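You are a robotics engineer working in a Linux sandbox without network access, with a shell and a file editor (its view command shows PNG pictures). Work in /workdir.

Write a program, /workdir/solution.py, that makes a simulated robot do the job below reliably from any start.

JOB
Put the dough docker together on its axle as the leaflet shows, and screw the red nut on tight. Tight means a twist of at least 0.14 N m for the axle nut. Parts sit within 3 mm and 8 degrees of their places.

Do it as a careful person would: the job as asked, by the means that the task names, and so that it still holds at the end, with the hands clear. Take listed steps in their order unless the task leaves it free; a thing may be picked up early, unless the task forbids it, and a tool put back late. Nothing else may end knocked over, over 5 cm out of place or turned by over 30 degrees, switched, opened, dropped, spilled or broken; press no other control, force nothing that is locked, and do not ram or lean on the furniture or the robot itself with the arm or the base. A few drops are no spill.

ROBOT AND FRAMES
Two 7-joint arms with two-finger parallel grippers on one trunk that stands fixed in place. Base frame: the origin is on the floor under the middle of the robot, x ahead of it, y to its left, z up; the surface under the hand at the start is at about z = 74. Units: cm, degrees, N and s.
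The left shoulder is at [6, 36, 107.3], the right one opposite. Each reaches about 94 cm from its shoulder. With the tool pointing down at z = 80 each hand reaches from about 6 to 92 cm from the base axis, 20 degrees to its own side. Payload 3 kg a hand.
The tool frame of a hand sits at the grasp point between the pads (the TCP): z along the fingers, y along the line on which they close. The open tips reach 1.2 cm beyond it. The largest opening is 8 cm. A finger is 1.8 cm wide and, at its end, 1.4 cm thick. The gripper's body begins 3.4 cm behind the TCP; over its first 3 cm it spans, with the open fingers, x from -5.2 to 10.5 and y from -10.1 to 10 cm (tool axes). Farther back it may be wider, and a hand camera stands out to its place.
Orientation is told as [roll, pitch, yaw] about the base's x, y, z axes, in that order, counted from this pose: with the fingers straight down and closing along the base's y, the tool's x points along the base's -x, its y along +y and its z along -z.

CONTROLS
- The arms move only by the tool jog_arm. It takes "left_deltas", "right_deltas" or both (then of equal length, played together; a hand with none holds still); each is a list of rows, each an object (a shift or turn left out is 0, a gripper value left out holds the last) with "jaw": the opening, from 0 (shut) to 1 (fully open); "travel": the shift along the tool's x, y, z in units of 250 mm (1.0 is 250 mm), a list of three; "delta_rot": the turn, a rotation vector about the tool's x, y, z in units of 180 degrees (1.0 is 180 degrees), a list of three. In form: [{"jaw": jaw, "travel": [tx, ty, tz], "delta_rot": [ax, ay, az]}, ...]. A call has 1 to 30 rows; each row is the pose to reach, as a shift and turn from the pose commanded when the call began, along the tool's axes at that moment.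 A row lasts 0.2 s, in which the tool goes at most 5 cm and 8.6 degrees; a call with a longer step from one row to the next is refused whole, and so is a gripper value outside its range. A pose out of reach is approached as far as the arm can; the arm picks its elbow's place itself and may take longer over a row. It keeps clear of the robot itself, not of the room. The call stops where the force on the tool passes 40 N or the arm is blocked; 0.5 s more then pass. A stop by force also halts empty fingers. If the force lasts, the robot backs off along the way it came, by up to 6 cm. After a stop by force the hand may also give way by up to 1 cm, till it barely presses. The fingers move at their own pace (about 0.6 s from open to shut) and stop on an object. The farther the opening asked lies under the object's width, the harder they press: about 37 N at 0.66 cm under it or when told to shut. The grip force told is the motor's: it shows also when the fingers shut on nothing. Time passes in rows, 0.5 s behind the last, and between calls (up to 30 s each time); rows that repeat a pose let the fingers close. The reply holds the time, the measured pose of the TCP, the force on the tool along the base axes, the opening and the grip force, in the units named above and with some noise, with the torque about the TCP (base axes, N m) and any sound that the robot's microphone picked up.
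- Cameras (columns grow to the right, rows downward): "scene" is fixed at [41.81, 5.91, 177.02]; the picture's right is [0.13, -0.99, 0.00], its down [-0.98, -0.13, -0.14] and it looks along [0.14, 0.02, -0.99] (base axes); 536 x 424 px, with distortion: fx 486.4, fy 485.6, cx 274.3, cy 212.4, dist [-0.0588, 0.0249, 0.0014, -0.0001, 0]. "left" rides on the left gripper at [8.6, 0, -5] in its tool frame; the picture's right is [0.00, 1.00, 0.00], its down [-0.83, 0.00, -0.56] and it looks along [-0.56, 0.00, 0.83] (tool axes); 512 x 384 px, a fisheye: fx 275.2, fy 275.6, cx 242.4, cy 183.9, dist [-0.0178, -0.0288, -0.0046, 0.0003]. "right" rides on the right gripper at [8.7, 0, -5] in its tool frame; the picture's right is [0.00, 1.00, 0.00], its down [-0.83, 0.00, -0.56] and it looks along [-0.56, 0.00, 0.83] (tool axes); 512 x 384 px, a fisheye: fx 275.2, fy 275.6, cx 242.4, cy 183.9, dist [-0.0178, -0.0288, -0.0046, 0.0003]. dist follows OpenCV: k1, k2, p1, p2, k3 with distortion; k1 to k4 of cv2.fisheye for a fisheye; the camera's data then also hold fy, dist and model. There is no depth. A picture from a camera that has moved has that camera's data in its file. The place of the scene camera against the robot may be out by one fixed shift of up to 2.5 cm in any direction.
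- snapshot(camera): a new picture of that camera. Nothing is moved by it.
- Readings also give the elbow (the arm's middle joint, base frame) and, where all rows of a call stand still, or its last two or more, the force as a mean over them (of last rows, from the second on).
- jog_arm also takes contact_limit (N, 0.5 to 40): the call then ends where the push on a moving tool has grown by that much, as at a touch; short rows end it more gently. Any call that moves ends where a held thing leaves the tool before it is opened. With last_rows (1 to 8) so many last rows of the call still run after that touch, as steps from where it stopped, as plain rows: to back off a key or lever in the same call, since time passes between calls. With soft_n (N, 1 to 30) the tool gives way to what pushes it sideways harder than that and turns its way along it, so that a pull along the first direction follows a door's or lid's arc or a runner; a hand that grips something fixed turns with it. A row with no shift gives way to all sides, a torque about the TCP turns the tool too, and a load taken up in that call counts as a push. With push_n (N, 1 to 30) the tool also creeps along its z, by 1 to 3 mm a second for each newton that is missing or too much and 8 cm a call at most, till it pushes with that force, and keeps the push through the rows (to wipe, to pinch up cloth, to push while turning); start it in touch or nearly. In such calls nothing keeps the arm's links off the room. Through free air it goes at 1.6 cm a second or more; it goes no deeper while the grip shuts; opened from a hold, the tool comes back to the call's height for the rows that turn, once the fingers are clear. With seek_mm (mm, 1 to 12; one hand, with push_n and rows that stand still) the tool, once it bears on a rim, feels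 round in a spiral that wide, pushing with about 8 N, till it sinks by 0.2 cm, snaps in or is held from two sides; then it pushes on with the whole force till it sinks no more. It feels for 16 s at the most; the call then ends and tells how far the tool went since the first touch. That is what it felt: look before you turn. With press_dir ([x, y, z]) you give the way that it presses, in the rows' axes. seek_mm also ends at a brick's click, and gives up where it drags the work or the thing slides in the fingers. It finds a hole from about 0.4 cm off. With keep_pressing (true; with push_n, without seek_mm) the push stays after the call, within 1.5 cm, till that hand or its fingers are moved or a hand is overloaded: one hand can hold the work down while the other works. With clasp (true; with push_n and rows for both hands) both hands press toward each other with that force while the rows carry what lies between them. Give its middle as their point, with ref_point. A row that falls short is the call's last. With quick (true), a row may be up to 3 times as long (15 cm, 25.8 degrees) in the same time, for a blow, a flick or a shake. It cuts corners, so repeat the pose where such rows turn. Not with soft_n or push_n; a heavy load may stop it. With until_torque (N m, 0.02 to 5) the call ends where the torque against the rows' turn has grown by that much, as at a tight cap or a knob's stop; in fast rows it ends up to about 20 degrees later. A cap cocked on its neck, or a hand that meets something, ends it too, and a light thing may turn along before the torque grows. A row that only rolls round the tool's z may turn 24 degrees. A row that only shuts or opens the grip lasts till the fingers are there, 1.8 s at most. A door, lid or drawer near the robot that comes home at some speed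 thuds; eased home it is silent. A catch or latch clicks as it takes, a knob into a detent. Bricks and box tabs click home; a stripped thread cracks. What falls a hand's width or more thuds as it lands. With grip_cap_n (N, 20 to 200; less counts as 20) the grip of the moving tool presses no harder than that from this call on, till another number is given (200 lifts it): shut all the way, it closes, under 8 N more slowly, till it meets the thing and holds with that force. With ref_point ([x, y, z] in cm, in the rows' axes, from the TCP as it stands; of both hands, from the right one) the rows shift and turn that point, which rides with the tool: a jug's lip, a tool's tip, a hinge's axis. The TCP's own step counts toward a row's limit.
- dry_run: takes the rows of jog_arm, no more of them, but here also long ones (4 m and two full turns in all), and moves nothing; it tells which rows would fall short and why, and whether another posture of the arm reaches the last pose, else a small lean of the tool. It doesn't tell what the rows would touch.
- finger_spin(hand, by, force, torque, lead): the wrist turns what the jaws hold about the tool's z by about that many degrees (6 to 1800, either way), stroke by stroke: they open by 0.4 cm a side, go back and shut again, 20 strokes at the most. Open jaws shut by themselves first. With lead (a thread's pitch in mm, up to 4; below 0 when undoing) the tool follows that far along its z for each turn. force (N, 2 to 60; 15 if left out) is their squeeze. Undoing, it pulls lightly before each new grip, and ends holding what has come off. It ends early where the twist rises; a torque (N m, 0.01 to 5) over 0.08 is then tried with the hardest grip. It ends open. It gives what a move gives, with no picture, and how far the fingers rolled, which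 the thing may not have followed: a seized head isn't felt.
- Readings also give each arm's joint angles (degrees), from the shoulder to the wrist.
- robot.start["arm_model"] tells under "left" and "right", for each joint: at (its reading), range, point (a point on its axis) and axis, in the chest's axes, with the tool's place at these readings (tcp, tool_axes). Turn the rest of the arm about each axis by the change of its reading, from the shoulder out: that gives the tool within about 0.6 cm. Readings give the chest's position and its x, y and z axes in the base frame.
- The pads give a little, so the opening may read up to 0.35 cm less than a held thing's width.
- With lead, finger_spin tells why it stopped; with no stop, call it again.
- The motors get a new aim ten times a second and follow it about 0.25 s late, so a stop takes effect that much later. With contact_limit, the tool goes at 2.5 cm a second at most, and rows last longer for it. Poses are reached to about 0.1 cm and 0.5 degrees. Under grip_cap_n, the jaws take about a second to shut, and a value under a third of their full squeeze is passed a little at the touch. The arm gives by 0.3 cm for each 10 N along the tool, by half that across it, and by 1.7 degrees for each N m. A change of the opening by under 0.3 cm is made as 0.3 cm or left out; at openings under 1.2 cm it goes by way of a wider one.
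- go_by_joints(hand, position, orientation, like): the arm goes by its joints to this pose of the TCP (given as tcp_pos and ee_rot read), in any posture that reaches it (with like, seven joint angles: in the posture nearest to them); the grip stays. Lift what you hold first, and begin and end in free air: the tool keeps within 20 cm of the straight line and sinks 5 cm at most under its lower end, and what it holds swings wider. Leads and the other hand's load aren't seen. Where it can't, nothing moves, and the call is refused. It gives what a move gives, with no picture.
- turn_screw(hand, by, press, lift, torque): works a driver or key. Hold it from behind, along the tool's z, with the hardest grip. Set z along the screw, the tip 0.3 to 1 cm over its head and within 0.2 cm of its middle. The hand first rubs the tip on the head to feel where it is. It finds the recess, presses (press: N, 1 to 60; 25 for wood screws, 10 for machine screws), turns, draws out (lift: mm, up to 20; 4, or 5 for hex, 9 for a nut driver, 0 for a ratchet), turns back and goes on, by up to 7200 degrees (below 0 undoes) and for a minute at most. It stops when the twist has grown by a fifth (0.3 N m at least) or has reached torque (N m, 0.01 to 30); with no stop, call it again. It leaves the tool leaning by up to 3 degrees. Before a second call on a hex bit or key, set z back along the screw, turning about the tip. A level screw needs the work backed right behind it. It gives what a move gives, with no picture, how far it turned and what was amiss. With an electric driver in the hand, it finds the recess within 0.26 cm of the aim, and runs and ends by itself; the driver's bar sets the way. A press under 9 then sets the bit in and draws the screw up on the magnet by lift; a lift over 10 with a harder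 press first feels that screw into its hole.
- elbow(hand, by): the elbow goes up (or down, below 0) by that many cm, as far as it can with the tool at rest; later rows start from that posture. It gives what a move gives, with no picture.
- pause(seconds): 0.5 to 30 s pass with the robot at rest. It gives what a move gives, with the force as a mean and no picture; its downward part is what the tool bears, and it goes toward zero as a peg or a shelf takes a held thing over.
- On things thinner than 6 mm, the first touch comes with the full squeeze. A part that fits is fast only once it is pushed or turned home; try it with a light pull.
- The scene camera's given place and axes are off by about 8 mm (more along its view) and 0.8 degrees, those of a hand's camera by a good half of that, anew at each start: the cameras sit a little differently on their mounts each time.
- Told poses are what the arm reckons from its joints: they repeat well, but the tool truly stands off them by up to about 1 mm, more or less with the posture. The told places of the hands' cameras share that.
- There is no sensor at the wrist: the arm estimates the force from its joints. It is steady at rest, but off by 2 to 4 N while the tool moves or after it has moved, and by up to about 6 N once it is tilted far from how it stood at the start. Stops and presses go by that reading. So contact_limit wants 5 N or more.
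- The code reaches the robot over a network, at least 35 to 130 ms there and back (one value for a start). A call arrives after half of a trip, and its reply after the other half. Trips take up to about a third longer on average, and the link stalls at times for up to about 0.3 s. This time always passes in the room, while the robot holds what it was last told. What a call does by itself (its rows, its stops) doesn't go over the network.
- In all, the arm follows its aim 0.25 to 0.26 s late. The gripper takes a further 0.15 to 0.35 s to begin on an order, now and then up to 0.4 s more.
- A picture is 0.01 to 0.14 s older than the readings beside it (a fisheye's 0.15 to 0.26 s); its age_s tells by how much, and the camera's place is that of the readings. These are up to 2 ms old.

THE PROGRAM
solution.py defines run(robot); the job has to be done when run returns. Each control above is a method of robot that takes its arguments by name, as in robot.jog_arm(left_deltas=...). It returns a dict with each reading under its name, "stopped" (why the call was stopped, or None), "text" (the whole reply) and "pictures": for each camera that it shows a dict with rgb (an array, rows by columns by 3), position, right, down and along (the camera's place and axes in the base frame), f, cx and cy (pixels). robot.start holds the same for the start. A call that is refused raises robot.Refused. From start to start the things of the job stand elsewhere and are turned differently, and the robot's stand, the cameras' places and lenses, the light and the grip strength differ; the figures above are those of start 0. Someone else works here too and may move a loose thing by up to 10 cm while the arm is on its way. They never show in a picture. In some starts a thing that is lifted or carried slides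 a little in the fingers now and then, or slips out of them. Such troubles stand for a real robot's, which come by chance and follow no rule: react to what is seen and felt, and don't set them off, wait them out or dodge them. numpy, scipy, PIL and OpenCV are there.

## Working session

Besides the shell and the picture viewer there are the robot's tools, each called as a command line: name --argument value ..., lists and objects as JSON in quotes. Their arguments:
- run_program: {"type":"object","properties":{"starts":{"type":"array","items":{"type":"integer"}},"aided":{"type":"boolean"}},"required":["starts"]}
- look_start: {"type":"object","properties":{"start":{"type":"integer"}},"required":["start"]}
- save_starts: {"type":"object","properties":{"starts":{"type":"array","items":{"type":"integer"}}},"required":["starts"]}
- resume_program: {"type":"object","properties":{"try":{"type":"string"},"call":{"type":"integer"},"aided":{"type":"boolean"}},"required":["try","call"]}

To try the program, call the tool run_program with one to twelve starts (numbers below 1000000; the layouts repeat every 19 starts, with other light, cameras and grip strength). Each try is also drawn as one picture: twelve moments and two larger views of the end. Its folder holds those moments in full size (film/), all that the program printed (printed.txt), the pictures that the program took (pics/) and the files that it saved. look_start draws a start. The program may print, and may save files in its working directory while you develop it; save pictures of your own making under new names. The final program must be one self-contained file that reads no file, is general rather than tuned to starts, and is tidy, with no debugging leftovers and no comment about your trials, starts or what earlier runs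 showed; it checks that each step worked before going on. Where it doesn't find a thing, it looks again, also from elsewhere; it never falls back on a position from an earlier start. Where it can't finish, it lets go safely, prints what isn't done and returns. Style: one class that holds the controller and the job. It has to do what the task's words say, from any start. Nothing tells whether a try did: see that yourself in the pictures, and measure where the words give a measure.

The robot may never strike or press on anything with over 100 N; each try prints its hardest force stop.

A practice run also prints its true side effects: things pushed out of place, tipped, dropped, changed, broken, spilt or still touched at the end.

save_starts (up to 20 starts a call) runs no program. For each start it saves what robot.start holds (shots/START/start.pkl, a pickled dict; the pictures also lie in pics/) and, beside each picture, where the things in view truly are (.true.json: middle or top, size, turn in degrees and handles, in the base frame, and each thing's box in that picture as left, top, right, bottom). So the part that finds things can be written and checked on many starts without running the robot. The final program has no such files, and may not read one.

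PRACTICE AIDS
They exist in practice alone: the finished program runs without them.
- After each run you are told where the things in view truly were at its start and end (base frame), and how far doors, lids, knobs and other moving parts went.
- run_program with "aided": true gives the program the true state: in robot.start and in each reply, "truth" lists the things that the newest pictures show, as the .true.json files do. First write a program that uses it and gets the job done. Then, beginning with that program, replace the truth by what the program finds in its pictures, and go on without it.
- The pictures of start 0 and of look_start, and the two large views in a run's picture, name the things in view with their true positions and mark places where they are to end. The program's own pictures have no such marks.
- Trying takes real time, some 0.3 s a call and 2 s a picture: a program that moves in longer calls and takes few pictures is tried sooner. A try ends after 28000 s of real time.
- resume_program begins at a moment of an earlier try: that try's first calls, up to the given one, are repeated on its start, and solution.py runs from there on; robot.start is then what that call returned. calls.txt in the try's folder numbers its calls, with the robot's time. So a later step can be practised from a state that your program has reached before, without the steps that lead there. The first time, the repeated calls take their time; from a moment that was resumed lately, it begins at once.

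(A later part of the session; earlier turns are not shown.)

```bash
cd /workdir && sed -n 330,700p dev/main.py
```

```text
    found = []
    for angle in angles:
        turn = cv2.getRotationMatrix2D((image.shape[1] / 2, image.shape[0] / 2), -float(angle), 1)
        turned = cv2.warpAffine(image, turn, image.shape[::-1])
        inside, all_round = (cv2.boxFilter(turned, -1, box.tolist(), normalize=False) for box in (inner, outer))
        _, score, _, place = cv2.minMaxLoc(2 * inside - all_round)
        found.append((score / inner.prod(), (cv2.invertAffineTransform(turn) @ [*place, 1])[::-1] * CELL + CORNER, angle))
    return max(found, key=lambda box: box[0])


def find_stand(views):
    """The axle's rough place and the way the handle points, from the wooden base and handle."""
    def wood(tint):
        return np.clip((tint[..., 0] - tint[..., 2]) / .2, 0, 1)

    start, end, half_width, height = STAND_BLOCKS[0]
    base, size = agreed_map(views, TABLE + height, wood), (end - start, 2 * half_width)
    angle = best_box(base, size, 2, range(0, 180, 4))[2]
    score, middle, angle = best_box(base, size, 2, range(angle - 3, angle + 4))
    if score < .5:
        return None
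    handle = agreed_map(views, TABLE + 8.5, lambda tint: wood(tint) * np.clip(1 + tint[..., 0] / .3, 0, 1))
    way = max((heading(angle + 90), heading(angle - 90)),
              key=lambda way: handle[length(GRID - middle - 5 * way) < 4].sum())
    return middle - way * (start + end) / 2, way


def find_leaflet(views, axle):
    """The leaflet as a sloping solid, from the straight foot of its bright face behind the stand."""
    def brightens(tint):
        return np.clip((np.roll(tint, -3, 0) - np.roll(tint, 1, 0)).mean(-1) / .2, 0, 1)

    behind = (abs(GRID - axle - [22, 0]) < [13, 45]).all(-1)
    edges = agreed_map(views, TABLE + .5, brightens) * behind
    score, middle, angle = best_box(edges, (LEAFLET_WIDTH, .6), .4, range(-20, 21))
    if score < .2:
        return []
    return [solid(middle + heading(angle) * LEAFLET_DEPTH / 2, TABLE + LEAFLET_HEIGHT / 2 + .5, way=heading(angle),
                  half=(LEAFLET_DEPTH / 2, LEAFLET_WIDTH / 2 + .5), rise=LEAFLET_HEIGHT / LEAFLET_DEPTH)]


def find_clutter(views):
    """Map cells with an outline of anything that stands on the table."""
    def contrast(tint):
        return length(cv2.morphologyEx(tint, cv2.MORPH_GRADIENT, np.ones((4, 4))))

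    return ndimage.binary_opening(agreed_map(views, TABLE + .8, contrast) > .4)


def find_axle(views, axle):
    """The place where the shaft's two side edges show best in all views."""
    offsets, heights = np.arange(-200, 201) / 100, np.linspace(THREAD_FOOT - 6, THREAD_FOOT - .3, 40)
    shifts = lattice(offsets[80:-80], offsets[80:-80])
    for _ in range(2):
        score = 0
        for view in views:
            across = unit(axle - view.eye[:2])[::-1] * [-1, 1]
            strip = at_height(np.broadcast_to(axle + offsets[:, None] * across, (40, 401, 2)), heights[:, None])
            change = ndimage.gaussian_filter(tint_at(view, project(view, strip)), (1.5, 4, 0), order=(0, 1, 0))
            edge = np.sqrt(length(change)).mean(0)
            score += sum(np.interp(shifts @ across + side * AXLE_RADIUS, offsets, edge) for side in (-1, 1))
        axle = axle + shifts[score.argmax()]
    return axle


# ---------------------------------------------------------------- room for the hand

def solid(middle, top, radius=0.0, half=(0, 0), way=(1, 0), rise=0.0):
    """An upright rounded box that stands on the table; its top may rise along its way."""
    return Record(middle=np.array(middle[:2]), top=top, radius=radius, half=half, way=np.array(way), rise=rise)


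def distance_to(solids, points):
    nearest = np.full(points.shape[:-1], np.inf)
    for box in solids:
        offset = points[..., :2] - box.middle
        along, across = offset @ box.way, offset @ [-box.way[1], box.way[0]]
        within = np.clip(along, -box.half[0], box.half[0])
        beside = np.hypot(along - within, np.maximum(abs(across) - box.half[1], 0)) - box.radius
        above = (points[..., 2] - box.top - box.rise * within) / np.hypot(1, box.rise)
        nearest = np.minimum(nearest, np.hypot(np.maximum(beside, 0), np.maximum(above, 0)))
    return nearest


def tool_axes(yaw, tilt, roll=0.0):
    angles = np.stack(np.broadcast_arrays(roll, tilt, yaw), -1)
    return Rotation.from_euler('xyz', angles, degrees=True).as_matrix() * [-1, 1, -1]


def hand_outline(opening):
    """Points on the fingers, palm, cable plug, camera and flange, in the tool frame."""
    fingers = np.r_[lattice([-.9, 0, .9], opening / 2 + np.array([0, .7, 1.4]), [TIP_LENGTH, 0]),
                    lattice([-1.1, 1.1], opening / 2 + np.array([0, 1.3, 2.6]), [-1.8])]
    across = np.linspace(-10.4, 10.4, 22)
    camera = [(x, y, z) for x, z in [(3, -8), (4.5, -8), (6, -7.4), (7.5, -6), (9, -5), (10.3, -5.6), (11.2, -8)]
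              for y in (-1.6, -.5, .5, 1.6)]
    flange = [at_height(radius * heading(np.arange(0, 360, 12)), z) for radius, z in [(4, -10.3), (5.3, -11.6), (5.3, -14)]]
    return np.concatenate([fingers, fingers * [1, -1, 1], lattice(np.linspace(-2, 2, 5), across, [-PALM_DEPTH]),
                           lattice([-2.6, 2.6], across, [-6, -8, -10]), lattice([-3, -4.1, -5.2], [-2, -1, 0, 1, 2], [-4.5, -7]),
                           camera, *flange])


def arm_posture(shoulder, poses):
    """Spare reach, wrist bend, wrist roll and the middles of the joints' housings for an elbow-up arm."""
    side, down = np.sign(shoulder[1]), tool_axes(poses[:, 3], poses[:, 4])[..., 2]
    head = poses[:, :3] - WRIST_TO_TCP * down
    back = shoulder - head
    wrist = head + WRIST_OFFSET * unit(back - down * (back * down).sum(-1, keepdims=True))
    span, out = length(wrist - shoulder), unit((wrist - shoulder) * [1, 1, 0])
    at_wrist = np.arccos(np.clip((FOREARM ** 2 + span ** 2 - UPPER_ARM ** 2) / (2 * FOREARM * span), -1, 1))
    pitch = np.arcsin((shoulder[2] - wrist[:, 2]) / span) + at_wrist
    bend = np.degrees(np.arctan2(-down[:, 2], (down * out).sum(-1)) - pitch)
    roll = side * (poses[:, 3] - np.degrees(np.arctan2(out[:, 1], out[:, 0])))
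    inward = side * np.cross(out, [0, 0, 1])
    up_arm = np.sin(pitch)[:, None] * [0, 0, 1] - np.cos(pitch)[:, None] * out
    housings = np.stack([head] + [wrist + up * up_arm + aside * inward
                                  for up, aside in [(0, 0), (0, 7), (10, 6), (10, 0), (FOREARM, -6.5)]], 1)
    return UPPER_ARM + FOREARM - span, bend, roll, housings


def mirrored(hand, pose):
    return np.array(pose, float) * [1, SIDE[hand], 1, SIDE[hand], 1]


def grip_height(tilt):
    """Height of the TCP over a part's foot with which the fingertips just clear what it stands on."""
    return .25 + TIP_LENGTH * np.cos(np.radians(tilt)) + TIP_HALF_WIDTH * abs(np.sin(np.radians(tilt)))


def grips(part, upright):
    """Yaw, tilt, shift from the part's middle and cost of the ways to grip it."""
    shifts, tilts = ([0], [0]) if upright else (np.linspace(-1, 1, 5), TILTS)
    if part.kind != 'wheel':
        yaw, tilt, shift = lattice(range(-270, 241, 10), tilts, shifts).T
        return yaw, tilt, .9 * shift, 3 * abs(shift)
    # Upright pads centre a wheel on two pins each; a tilted pad is narrow and must meet a pin with its middle.
    turn, tilt, shift = lattice(range(-255, 256, 30 if upright else 15), tilts, shifts).T
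    pin_tips = SHAPES['wheel'].radius * np.sin(np.radians(turn[:, None] % 30 + np.arange(-60, 61, 30)))
    shift *= SHAPES['wheel'].radius / 2
    meets = abs(pin_tips - shift[:, None]).min(1) < .75 - abs(tilt) / 60
    return turn + np.degrees(part.spin) % 30, tilt, shift, np.where(meets, abs(shift) + 3 * (abs(tilt) > 30), np.inf)


def best_release(part, yaw, tilt):
    """For each grasp, the tilt at which to let the part go so that it stands best, and the cost of that."""
    lean, turn = np.radians(part.lean), np.radians(TILTS - tilt[:, None])
    ahead = np.sin(lean) * np.cos(np.radians(part.toward - yaw))[:, None]
    up = np.cos(lean) * np.cos(turn) - ahead * np.sin(turn)
    costs = np.degrees(np.arccos(np.clip(up if part.kind == 'nut' else abs(up), -1, 1))) / 8 + abs(TILTS) / 200
    return TILTS[costs.argmin(1)], costs.min(1)


def open_width(kind):
    return SHAPES[kind].width + 1.5


class DockerAssembly:
    """Moves the arms, keeps a map of the table and does the job."""

    def __init__(self, robot):
        self.robot = robot
        self.reading = robot.start
        self.pose, self.axes = {}, {}
        for hand in SIDE:
            self.take_pose_from_reading(hand)
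        self.shoulder = {hand: np.add(robot.start['chest position'], robot.start['arm_model'][hand]['point'][0])
                         for hand in SIDE}
        self.mount = {hand: np.zeros(6) for hand in SIDE}
        self.axle = {}
        self.failed = {hand: [] for hand in SIDE}
        self.parts, self.fixed = [], []
        self.clutter = np.zeros(GRID.shape[:2], bool)
        self.stack = None
        self.astray = None
        self.done = 0

    # ------------------------------------------------------------ moving

    def take_pose_from_reading(self, hand):
        x, y, z = self.reading[f'{hand}_tcp_pos']
        roll, tilt, yaw = self.reading[f'{hand}_ee_rot']
        wound = SIDE[hand] * self.reading[f'{hand}_joint angles'][6]
        self.pose[hand] = np.array([x, y, z, yaw + 360 * round((wound - yaw) / 360), tilt])
        self.axes[hand] = tool_axes(yaw, tilt, roll)

    def jog(self, hand, rows, **options):
        self.reading = self.robot.jog_arm(**{f'{hand}_deltas': rows}, **options)
        return not self.reading['stopped']

    def move(self, hand, goal, step=4.5, **options):
        """Goes straight to a pose; False if the hand was stopped or fell short."""
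        gap = goal - self.pose[hand]
        if length(gap) < .01:
            return True
        count = int(np.ceil(max(length(gap[:3]) / step, length(gap[3:]) / 7.5, 1)))
        path = np.linspace(self.pose[hand], goal, count + 1)[1:]
        for poses in np.array_split(path, np.ceil(count / 30)):
            axes, start = self.axes[hand], self.pose[hand][:3]
            rows = [{'travel': ((pose[:3] - start) @ axes / 25).tolist(),
                     'delta_rot': (Rotation.from_matrix(axes.T @ tool_axes(*pose[3:])).as_rotvec() / np.pi).tolist()}
                    for pose in poses]
            went = self.jog(hand, rows, **options)
            self.take_pose_from_reading(hand)
            miss = self.pose[hand] - poses[-1]
            if not went or length(miss[:3]) > 1 or length(miss[3:]) > 3:
                return False
            if length(miss[:3]) < .2 and length(miss[3:]) < .8:
                self.pose[hand], self.axes[hand] = poses[-1], tool_axes(*poses[-1, 3:])
        return True

    def move_to_height(self, hand, z, **options):
        return self.move(hand, np.r_[self.pose[hand][:2], z, self.pose[hand][3:]], **options)

    def lower(self, hand, z, limit=8):
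        """Goes down gently to z or to a touch; returns how far above z it ends."""
        if self.pose[hand][2] < z + 2 or self.move_to_height(hand, z + 2, step=.8, contact_limit=limit):
            self.move_to_height(hand, z, step=.2, contact_limit=limit)
        return self.pose[hand][2] - z

    def set_fingers(self, hand, opening):
        self.jog(hand, [{'jaw': min(opening / 8, 1)}])
        if self.reading['stopped']:
            self.take_pose_from_reading(hand)

    def width(self, hand):
        return self.reading[f'{hand}_grip_width']

    def holds(self, hand):
        return self.width(hand) > .6 and self.reading[f'{hand}_grip_force'] > 8

    def straighten(self, hand):
        """Brings the elbow back over the line from shoulder to hand, from which every turn makes it drift."""
        joints, pose = self.reading[f'{hand}_joint angles'], self.pose[hand]
        if abs(joints[2]) > 8 + abs(pose[4]) / 2:
            roll = arm_posture(self.shoulder[hand], pose[None])[2][0]
            like = np.array([roll - SIDE[hand] * pose[3], joints[1], 0, joints[3], 0, joints[5], roll])
            try:
                self.reading = self.robot.go_by_joints(hand=hand, position=pose[:3].tolist(), like=like.tolist(),
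                                                       orientation=[0, float(pose[4]), float((pose[3] + 180) % 360 - 180)])
            except self.robot.Refused:
                self.reading = self.robot.elbow(hand=hand, by=10)
            self.take_pose_from_reading(hand)
        return not self.reading['stopped']

    def cross(self, hand, goal, lowest):
        """Goes over to the goal's place and turn, as low as all that is in the way allows."""
        path, worth = np.linspace(self.pose[hand], goal, 25), {}
        for z in np.arange(lowest, max(lowest, 104) + .1, 1.5):
            path[:, 2] = z
            room = min(self.clearance(hand, path, 8).min(), self.room_at(path[:, :3]).min() - 2.5, 2.5)
            overreach = max(.3 - arm_posture(self.shoulder[hand], path)[0].min(), 0)
            worth[z] = room - 5 * overreach - z / 20
            if room == 2.5:
                break
        z = max(worth, key=worth.get)
        return self.move_to_height(hand, z) and self.move(hand, np.r_[goal[:2], z, goal[3:]]) and self.straighten(hand)

    def travel(self, hand, goal):
        """Goes to a pose; larger turns are made where the arm has room and reach to spare."""
        start, shoulder = self.pose[hand], self.shoulder[hand][:2]
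        shift, turn = length((goal - start)[:2]), length((goal - start)[3:])
        legs = [(goal, max(start[2], goal[2]))] if shift > 1.5 or turn > 10 else []
        if shift > 12 or turn > 25:
            midway = (start + goal)[:2] / 2 - shoulder
            inward = np.clip(-SIDE[hand] * np.degrees(np.arctan2(midway[1], midway[0])), 18, 45)
            midway = shoulder + np.clip(length(midway), 52, 66) * heading(-SIDE[hand] * inward)
            legs = [(np.r_[midway, start[2:4], 0], start[2]), (np.r_[midway, goal[2:4], 0], min(start[2], goal[2])),
                    (goal, min(goal[2], max(start[2], 100)))]
        return all(self.cross(hand, *leg) for leg in legs) and self.move(hand, goal)

    def park(self, hand):
        pose = mirrored(hand, PARK)
        return length(self.pose[hand] - pose) < 2 or self.travel(hand, pose) or self.travel(hand, pose)

    def make_way_for(self, hand):
        if not self.park('right' if hand == 'left' else 'left'):
            raise RuntimeError('an arm is stuck')

    # ------------------------------------------------------------ looking

    def look(self, hand):
        self.reading = self.robot.pause(seconds=.5)
        return make_view(hand, self.robot.snapshot(camera=hand)['pictures'][hand], self.mount[hand])

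    def look_from(self, hand, poses):
        return [self.look(hand) for pose in poses if self.travel(hand, pose)]

    def survey(self):
        """Calibrates the cameras and finds the stand, the leaflet, the axle and the parts."""
        views = []
        for shift in ([0] * 5, [-8, -6, 3, 20, 0]):
            for hand in SIDE:
                self.set_fingers(hand, 8)
                views += self.look_from(hand, [mirrored(hand, np.add(pose, shift)) for pose in SURVEY])
                self.park(hand)
                self.recalibrate(hand, views)
            stand = find_stand(views)
            if stand:
                break
        else:
            raise RuntimeError('the stand with the axle was not found')
        axle, way = stand
        self.stack = solid(axle, AXLE_FOOT, SHAPES['wheel'].radius)
        leaflet = find_leaflet(views, axle)
        walls = [solid(axle + (WALL_BEHIND + 50, 0), 200, half=(50, 100)),
                 solid(axle + (0, WALL_BESIDE + 50), 200, half=(100, 50)),
                 solid(axle - (0, OTHER_KIT + 50), TABLE + 22, half=(100, 50))]
        self.fixed = [solid(axle, AXLE_TIP, 1)] + leaflet + walls

        for hand in SIDE:
            over_axle = np.array([np.r_[axle, AXLE_TIP + 4, SIDE[hand] * yaw, 0] for yaw in (0, -45, -90, -180)])
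            if arm_posture(self.shoulder[hand], over_axle)[0].min() > 2:
                self.make_way_for(hand)
                new = self.look_from(hand, over_axle)
                views += new
                self.recalibrate(hand, views)
                if len(new) == len(over_axle):
                    axle = self.axle[hand] = find_axle(new, axle)
        if not self.axle:
            raise RuntimeError('no hand can get over the axle')

        self.stack.middle = axle
        blocks = [solid(axle + way * (start + end) / 2, TABLE + height, half=((end - start) / 2, half_width), way=way)
                  for start, end, half_width, height in STAND_BLOCKS]
        self.fixed = [solid(axle, AXLE_TIP, AXLE_RADIUS), self.stack] + blocks + leaflet + walls
        for view in views:
            self.update_parts(view, sightings(view))
        floor = at_height(GRID, TABLE)
        self.clutter = find_clutter(views) & (distance_to(blocks, floor) > 8) & (distance_to(leaflet, floor) > 3)
        self.unclutter()

    def recalibrate(self, hand, views):
        """The parts' sizes can only be judged with a mount that is about right, so it takes two rounds."""
        own = [view for view in views if view.hand == hand]
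        for sized in (False, True):
            seen = [part for view in own for part in sightings(view) if (part.sure if sized else part.sharp)]
            self.mount[hand] = calibrate(seen, self.mount[hand])
            for view in own:
                remount(view, self.mount[hand])

    def hidden(self, eyes, points, margin):
        """Whether a fixed thing comes within margin of each line of sight."""
        sight_lines = np.linspace(points, eyes, 60)
        return distance_to(self.fixed, sight_lines).min(0) <= margin

    def believable(self, part):
        """Doubtful sightings count only for a kind that has gone astray; dark clutter can pass for a disc."""
        in_the_open = self.to_clutter(part.foot) > 1.5
        return (length(part.foot[:2] - self.stack.middle) < WORK_RADIUS
                and not self.hidden(part.view.eye, part.foot + [0, 0, .8], 0 if part.sure else .4)
                and (part.sure or part.kind == self.astray) and (in_the_open or part.sure and part.kind != 'disc'))

    def update_parts(self, view, seen):
        """Enters what a picture shows in the map, and strikes out parts that are plainly gone."""
        seen = [part for part in seen if self.believable(part)]
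        kept = []
        for old in self.parts:
            radius = SHAPES[old.kind].radius
            if any(length(new.foot - old.foot) < radius for new in seen):
                continue
            in_plain_view = (in_frame(view, project(view, old.foot), 300 * (radius + 1) / length(old.foot - view.eye))
                             and not self.hidden(view.eye, old.foot, radius))
            old.trust -= in_plain_view
            if old.trust >= 0:
                kept.append(old)
        for new in seen:
            same = [old for old in self.parts if old.kind == new.kind and length(new.foot - old.foot) < 1]
            new.trust = 2 if same else 1
        self.parts = kept + seen
        self.unclutter()
```

```bash
cd /workdir && sed -n 700,1200p dev/main.py; cat dev/debug.py
```

```text
    def unclutter(self):
        for part in self.parts:
            self.clutter &= length(GRID - part.foot[:2]) > part.sure * (SHAPES[part.kind].radius + 2)

    def forget(self, gone):
        self.parts = [part for part in self.parts if part is not gone]

    def look_for_parts(self, hand):
        view = self.look(hand)
        self.update_parts(view, sightings(view, self.parts))
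        return view

    def known(self, kind):
        return [part for part in self.parts if part.kind == kind]

    def needed(self, kind):
        return ORDER[self.done:].count(kind)

    def search(self, kind, attempt):
        """Looks over the table again, from other places each time, till no part of this kind is missing."""
        self.astray, axle = kind, self.stack.middle
        shift = np.array([(0, 0, 0, 0, 0), (-8, -8, -4, 30, 0), (-4, 6, -2, -60, 0)][attempt % 3])
        for hand in sorted(SIDE, key=lambda hand: self.pose[hand][2]):
            self.make_way_for(hand)
            self.set_fingers(hand, 8)
            poses = [np.r_[axle - [4, 0], 100, SIDE[hand] * yaw, 15] for yaw in (0, -150) if hand in self.axle]
            for pose in poses + [mirrored(hand, pose + shift) for pose in SURVEY]:
                if self.travel(hand, pose):
                    self.look_for_parts(hand)
                    if sum(part.sure for part in self.known(kind)) >= self.needed(kind) and self.plan(kind):
                        return

    # ------------------------------------------------------------ planning

    def obstacles(self, but=None):
        return self.fixed + [solid(part.foot, part.foot[2] + SHAPES[part.kind].height, SHAPES[part.kind].radius)
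                             for part in self.parts if part is not but]

    def to_clutter(self, points):
        """Distance from points to the things that are not known; they are taken to be 7 cm high."""
        beside = cv2.distanceTransform(np.uint8(~self.clutter), cv2.DIST_L2, 5) * CELL
        cells = np.clip((points[..., :2] - CORNER) / CELL, 0, np.array(beside.shape) - 1).astype(int)
        return np.hypot(beside[cells[..., 0], cells[..., 1]], np.maximum(points[..., 2] - TABLE - 7, 0))

    def room_at(self, points, but=None):
        return np.minimum(self.to_clutter(points), distance_to(self.obstacles(but), points))

    def clearance(self, hand, poses, opening, but=None):
        outline = hand_outline(opening)
        points = poses[:, None, :3] + outline @ tool_axes(poses[:, 3], poses[:, 4]).transpose(0, 2, 1)
        housings = arm_posture(self.shoulder[hand], poses)[3]
        over_table = points[:, outline[:, 2] <= -PALM_DEPTH, 2].min(1) - TABLE
        return np.min([self.room_at(points, but).min(1), over_table, distance_to(self.fixed, housings).min(1) - 5.2], 0)

    def pose_costs(self, hand, poses, opening, but=None):
        """How awkward each pose at the table is; infinite where the arm can't take it."""
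        spare, bend, roll, _ = arm_posture(self.shoulder[hand], poses)
        from_other_hand = length(poses[:, :2] - mirrored(hand, PARK)[:2] * [1, -1])
        usable = (spare > .25) & (bend > 5) & (-195 < roll) & (roll < 100) & (from_other_hand > 26)
        room = np.zeros(len(poses))
        if usable.any():
            room[usable] = self.clearance(hand, poses[usable], opening, but)
        way_there = poses - self.pose[hand]
        costs = (4 * np.maximum(1.6 - room, 0) ** 2 + 2 * np.maximum(1.3 - spare, 0) + np.maximum(25 - bend, 0) / 20
                 + abs(poses[:, 4]) / 20 + abs(roll + 10) / 400
                 + np.minimum(length(way_there[:, :2]) / 20 + length(way_there[:, 3:]) / 40, .5))
        return np.where(room > .25, costs, np.inf)

    def grasp_for(self, part, hand, upright):
        """The best way for a hand to grip a part: upright and centred, or else in any way."""
        yaw, tilt, off_centre, costs = grips(part, upright)
        xy = part.foot[:2] + (off_centre + .25 * np.sin(np.radians(tilt)))[:, None] * heading(yaw)
        poses = np.column_stack([xy, TABLE + grip_height(tilt), yaw, tilt])
        eyes = poses[:, :3] + tool_axes(yaw, tilt) @ CAMERA_IN_TOOL + [0, 0, 8]
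        release, release_costs = best_release(part, yaw, tilt)
        costs += (release_costs + self.pose_costs(hand, poses, open_width(part.kind), part)
                  + 5 * self.hidden(eyes, np.broadcast_to(part.foot, eyes.shape), .8 * SHAPES[part.kind].radius))
        for failed in self.failed[hand]:
            costs += 2 * (length((poses - failed) / [3, 3, 3, 35, 15]) < 1)
        best, direct = costs.argmin(), upright and part.sure and hand in self.axle
        return Record(part=part, hand=hand, pose=poses[best], release=release[best], direct=direct,
                      cost=costs[best] + 3 * (not direct) - 6 * (not part.sure) + (2 - part.trust) / 4)

    def best_grasp(self, parts, hands):
        """A direct grasp can take the part straight to the axle. Parts that lie askew are put right first."""
        options = []
        for upright in (True, False):
            options += [self.grasp_for(part, hand, upright) for part in parts for hand in hands]
            best = min(options, key=lambda grasp: grasp.cost, default=None)
            if best and (best.direct and best.cost < EASY or not upright and np.isfinite(best.cost)):
                return best
        return None

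    def plan(self, kind):
        return self.best_grasp(self.known(kind), SIDE)

    def shut_in(self):
        """The parts that will be hard to get at once the stack is high."""
        top, self.stack.top = self.stack.top, THREAD_FOOT
        parts = [part for part in self.parts if length(part.foot[:2] - self.stack.middle) < 18
                 and all(self.grasp_for(part, hand, True).cost > EASY for hand in SIDE)]
        self.stack.top = top
        return parts

    # ------------------------------------------------------------ handling

    def approach(self, wanted):
        """Brings a hand over one of the parts that wanted() lists, as seen in a close picture; returns the grasp."""
        for _ in range(5):
            grasp = self.best_grasp(wanted(), SIDE)
            if not grasp:
                break
            hand, aim = grasp.hand, grasp.part
            self.make_way_for(hand)
            self.set_fingers(hand, open_width(aim.kind))
            if self.travel(hand, grasp.pose + [0, 0, 8, 0, 0]):
                self.look_for_parts(hand)
                self.forget(aim)
                closer = self.best_grasp([part for part in self.known(aim.kind) if length(part.foot - aim.foot) < 1.5], [hand])
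                if closer:
                    return closer
            self.failed[hand].append(grasp.pose)
        return None

    def examine(self, grasp):
        """Looks from several sides at a part that may have tumbled, and plans the grasp anew."""
        hand, part = grasp.hand, grasp.part
        poses = np.array([np.r_[part.foot[:2] - 6 * heading(yaw), AXLE_TIP + 4, yaw, 0]
                          for yaw in SIDE[hand] * np.array([30, -60, -150])])
        views = [part.view] + self.look_from(hand, poses[np.isfinite(self.pose_costs(hand, poses, 8))])
        find_lie([view for view in views if not self.hidden(view.eye, part.foot, SHAPES[part.kind].radius)], part)
        return self.best_grasp([part], [hand])

    def pick(self, grasp):
        """Grips the part and lifts it; the grasp stays direct only if it felt as expected."""
        hand, pose, hover = grasp.hand, grasp.pose, grasp.pose + [0, 0, 8, 0, 0]
        if self.travel(hand, hover):
            short = self.lower(hand, pose[2])
            if short < 1.4:
                self.set_fingers(hand, 0)
                self.forget(grasp.part)
                grasp.direct &= short < .3 and abs(self.width(hand) - SHAPES[grasp.part.kind].width) < .25
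            self.move_to_height(hand, hover[2])
        if not self.holds(hand):
            self.failed[hand].append(pose)
        return self.holds(hand)

    def set_down(self, hand, tilt):
        """Puts the held part on a clear spot from which a hand can take it upright."""
        spots = self.stack.middle + lattice(np.arange(-24, 9, 2), np.arange(-26, 27, 2))
        room = np.minimum(self.room_at(at_height(spots, TABLE)), 8)
        stretch = np.min([abs(length(spots - self.shoulder[other][:2]) - 62) for other in self.axle], 0)
        worth = room - np.maximum(stretch - 8, 0) - length(spots - self.pose[hand][:2]) / 25
        index, yaw = lattice(np.argsort(-worth)[:60], range(-210, 211, 30)).astype(int).T
        poses = np.column_stack(np.broadcast_arrays(*spots[index].T, TABLE + grip_height(tilt), yaw, tilt))
        opening = self.width(hand) + 1.5
        costs = self.pose_costs(hand, poses, opening) - worth[index]
        for best in np.argsort(costs)[:12:4]:
            pose = poses[best]
            if self.holds(hand) and np.isfinite(costs[best]) and self.travel(hand, pose + [0, 0, 8, 0, 0]):
                self.lower(hand, pose[2])
                self.set_fingers(hand, opening)
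                self.cross(hand, np.r_[pose[:4], 0], pose[2] + 12)
        if self.holds(hand):
            self.lower(hand, TABLE + grip_height(self.pose[hand][4]))
            self.set_fingers(hand, opening)
            self.move_to_height(hand, AXLE_TIP + 4)

    def put_aside(self, grasp):
        """Sets the part down if the hand still has it, and looks at what lies below."""
        if self.holds(grasp.hand):
            self.set_down(grasp.hand, grasp.release)
        self.set_fingers(grasp.hand, open_width(grasp.part.kind))
        self.look_for_parts(grasp.hand)

    def make_room(self):
        """Moves the parts that the growing stack would shut in to open spots."""
        for _ in range(6):
            grasp = self.approach(self.shut_in)
            if not grasp:
                break
            self.pick(grasp)
            self.put_aside(grasp)

    def seat_height(self):
        return AXLE_FOOT + sum(SHAPES[kind].height for kind in ORDER[:self.done])

    def over_axle(self, hand):
        return np.r_[self.axle[hand], AXLE_TIP + 4, 0, 0]

    def feel_for_axle(self, hand):
        """Feels round with the held part till its hole takes the axle; returns how far it sank."""
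        start = self.pose[hand][2]
        self.jog(hand, [{}] * 6, push_n=8, seek_mm=5)
        self.take_pose_from_reading(hand)
        self.move(hand, np.r_[self.axle[hand], self.pose[hand][2], 0, 0], step=.2)
        return start - self.pose[hand][2]

    def thread_on(self, hand, kind):
        """Lowers the held part onto the shaft and lets it go; False if the hole was not found."""
        goal = max(self.seat_height() + grip_height(0) + .1, AXLE_TIP - PALM_DEPTH + .6)
        if self.lower(hand, goal, 15) > .4 and self.holds(hand):
            self.feel_for_axle(hand)
            if self.lower(hand, goal, 15) > .4:
                return False
        self.set_fingers(hand, open_width(kind))
        return True

    def spin(self, hand, by):
        """Turns the nut; returns how far, and whether it was stopped by the twist."""
        self.move(hand, np.r_[self.axle[hand], self.seat_height() + 2, self.pose[hand][3], 0])
        self.reading = self.robot.finger_spin(hand=hand, by=by, force=15, torque=TIGHT_TORQUE, lead=THREAD_PITCH_MM)
        self.take_pose_from_reading(hand)
        return self.reading['fingers rolled'], 'rose to the torque' in self.reading['text']

    def screw_on(self, hand):
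        """Sets the held nut on the axle and turns it till it is tight; False if that failed."""
        on_tip = AXLE_TIP + grip_height(0)
        self.lower(hand, on_tip - 1, 6)
        if self.feel_for_axle(hand) < .25 and self.pose[hand][2] > on_tip - .35:
            return False
        self.set_fingers(hand, SHAPES['nut'].width + 1)
        tight = False
        for _ in range(8):
            turned, stopped = self.spin(hand, 720)
            tight = stopped and turned < 60
            if tight or self.width(hand) < 1:
                break
        self.set_fingers(hand, open_width('nut'))
        return tight

    def top_score(self, hand, kind):
        """How much the top of the stack looks like a part of this kind that lies in its place."""
        view, shape = self.look(hand), SHAPES[kind]
        toward = np.degrees(np.arctan2(*(view.eye[:2] - self.axle[hand])[::-1]))
        face = np.linspace(shape.bore + .15, shape.body - .15, 6)[:, None, None] * heading(toward + np.arange(-40, 41, 10))
        cues = colour_cues(tint_at(view, project(view, at_height(self.axle[hand] + face, self.seat_height() + shape.height))))
        cues['wheel'] = 1 - np.max(list(cues.values()), 0)
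        return cues[kind].mean()

    def on_top(self, hand, kind):
        return any(self.travel(hand, self.over_axle(hand) - [0, 0, 0, SIDE[hand] * yaw, 0])
                   and self.top_score(hand, kind) > .6 for yaw in (0, 60))

    def fit_on(self, hand, kind):
        """Fits the part that is held over the axle; True if it is then seen in its place."""
        fitted = self.screw_on(hand) if kind == 'nut' else self.thread_on(hand, kind)
        self.move_to_height(hand, AXLE_TIP + 4)
        return fitted and self.on_top(hand, kind)

    def regain(self, hand, kind):
        """Deals with a part that slipped out, if it landed on the axle: it may hang on the tip or be in its place."""
        self.set_fingers(hand, open_width(kind))
        if self.travel(hand, self.over_axle(hand)) and self.lower(hand, AXLE_TIP + .6) < 1:
            self.set_fingers(hand, SHAPES[kind].width - .7)
            if self.holds(hand):
                return self.fit_on(hand, kind)
        self.set_fingers(hand, open_width(kind))
        return kind != 'nut' and self.on_top(hand, kind)

    def put_on(self, hand, kind):
        if self.travel(hand, self.over_axle(hand)) and self.holds(hand) and self.fit_on(hand, kind):
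            return True
        return not self.holds(hand) and self.regain(hand, kind)

    def add_part(self, kind):
        self.astray = None
        for attempt in range(14):
            if len(self.known(kind)) < self.needed(kind) or not self.plan(kind):
                self.search(kind, attempt)
            grasp = self.approach(lambda: self.known(kind))
            if grasp and self.astray and SHAPES[kind].leans:
                grasp = self.examine(grasp)
            picked = grasp and self.pick(grasp)
            if picked and grasp.direct and self.put_on(grasp.hand, kind):
                return
            if not picked or grasp.direct:
                self.astray = kind
            if grasp:
                self.put_aside(grasp)
        raise RuntimeError(f'the {kind} could not be put on the axle')

    def retire(self, hand):
        """Lets go safely of whatever the hand still holds, and takes the hand out of the way."""
        if self.holds(hand):
            if length(self.pose[hand][:3] - [*self.stack.middle, THREAD_FOOT]) < 2.5:
                self.set_fingers(hand, self.width(hand) + 1.5)
            else:
                self.set_down(hand, 0)
        self.park(hand)

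    def run(self):
        try:
            self.survey()
            self.make_room()
            for kind in ORDER:
                self.add_part(kind)
                self.stack.top = self.seat_height() + SHAPES[kind].height
                self.done += 1
        except (RuntimeError, self.robot.Refused) as trouble:
            print(f'Stopped: {trouble}. Not done: {", ".join(ORDER[self.done:])}.')
        for hand in sorted(SIDE, key=lambda hand: self.pose[hand][2]):
            try:
                self.retire(hand)
            except self.robot.Refused as trouble:
                print(f'The {hand} hand could not be taken away: {trouble}')


def run(robot):
    DockerAssembly(robot).run()


# ======== practice hook ========
import functools, time as _time, pickle as _pickle, traceback as _tb
np.set_printoptions(precision=2, suppress=True, linewidth=200)
_LOG = []
_STATE = Record(calls=0, depth=0, t=0.0, pics=[], readings=[])


def note(*a):
    _LOG.append(f'{_STATE.calls:4d} {_STATE.t:7.1f} ' + '  ' * _STATE.depth + ' '.join(_fmt(x) for x in a))


def _fmt(x):
    if isinstance(x, Record):
        if hasattr(x, 'pose') and hasattr(x, 'part'):
            return f'<{x.part.kind} {x.part.foot} {x.hand} {x.pose} rel={x.release} sure={x.part.sure} lean={x.part.lean},{x.part.toward} direct={x.direct} cost={x.cost:.1f}>'
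        if hasattr(x, 'rgb'):
            return '<view>'
        if hasattr(x, 'foot'):
            return f'<{x.kind} {x.foot}>'
        return '<rec>'
    if callable(x):
        return ''
    if isinstance(x, (float, np.floating)):
        return f'{x:.2f}'
    if isinstance(x, (list, tuple)):
        return '[' + ' '.join(_fmt(y) for y in x) + ']'
    return str(x)


class _Spy:
    def __init__(self, robot):
        self._r = robot
        self.start, self.Refused = robot.start, robot.Refused

    def __getattr__(self, name):
        def call(**kw):
            _STATE.calls += 1
            r = getattr(self._r, name)(**kw)
            _STATE.t = r.get('time', _STATE.t)
            hand = kw.get('hand') or kw.get('camera') or ('left' if 'left_deltas' in kw else 'right')
            if name == 'snapshot':
                _STATE.pics.append((_STATE.calls, hand, r['pictures'][hand], r.get('truth'), r.get(f'{hand}_tcp_pos'), r.get(f'{hand}_ee_rot')))
            _STATE.readings.append((_STATE.calls, name, hand, {k: v for k, v in kw.items() if 'deltas' not in k}, {k: v for k, v in r.items() if k != 'pictures'}))
            extra = [k for k in r if k not in self.start and k not in ('stopped', 'text', 'pictures', 'truth', 'taken', 'stops so far') and 'mean force' not in k and 'joints allow' not in k and 'hardest' not in k and 'stopped in' not in k]
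            if r.get('stopped') or name == 'elbow' or (extra and name != 'finger_spin'):
                note('!', name, hand, (r.get('stopped') or '').replace('stopped in ', '').split('; the commanded')[0], 'pos', r.get(f'{hand}_tcp_pos'), 'w', r.get(f'{hand}_grip_width'), {k: r[k] for k in extra})
            return r
        return call


def _wrap(name):
    f = getattr(DockerAssembly, name, None)
    if f is None:
        return

    @functools.wraps(f)
    def g(self, *a, **k):
        quiet = name in _QUIET
        if not quiet:
            note('>', name, *a)
            _STATE.depth += 1
        try:
            r = f(self, *a, **k)
        finally:
            _STATE.depth -= not quiet
        if quiet:
            note('=', name, *(() if name == 'best_grasp' else a), '->', r, *([self.width(a[0])] if name == 'holds' else []))
        elif r is not None:
            note('<', name, r)
        if name == 'survey':
            note('axle', self.axle, 'mount', self.mount)
            note('parts', self.parts)
        return r
    setattr(DockerAssembly, name, g)


def _peek(name):
    f = getattr(DockerAssembly, name)

    def g(self, hand, *a):
        self.look(hand)
        truth, tcp = _STATE.readings[-1][4].get('truth'), self.pose[hand][:3]
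        if truth:
            t = min([t for t in truth if t['name'] in ('pin wheel', 'end disc', 'wheel spacer', 'axle nut')], key=lambda t: length(np.array(t['centre']) - tcp))
            note('HELD', t['name'], 'centre-tcp', np.array(t['centre']) - tcp, 'tilt', t.get('tilt'), 'w', self.width(hand))
        return f(self, hand, *a)
    setattr(DockerAssembly, name, g)


_peek('thread_on')
_peek('screw_on')
_QUIET = ['best_grasp', 'lower', 'holds', 'top_score', 'feel_for_axle', 'spin']
for _n in _QUIET + ['survey', 'search', 'approach', 'pick', 'set_down', 'thread_on', 'screw_on', 'add_part', 'examine', 'regain', 'make_room']:
    _wrap(_n)


def run(robot):
    t0 = _time.process_time()
    try:
        DockerAssembly(_Spy(robot)).run()
    except Exception:
        print(_tb.format_exc()[-600:])
        note(_tb.format_exc())
    note('cpu', _time.process_time() - t0)
    open('log.txt', 'w').write('\n'.join(_LOG) + '\n')
    _pickle.dump(_STATE.pics, open('pics.pkl', 'wb'))
    _pickle.dump(_STATE.readings, open('readings.pkl', 'wb'))
```

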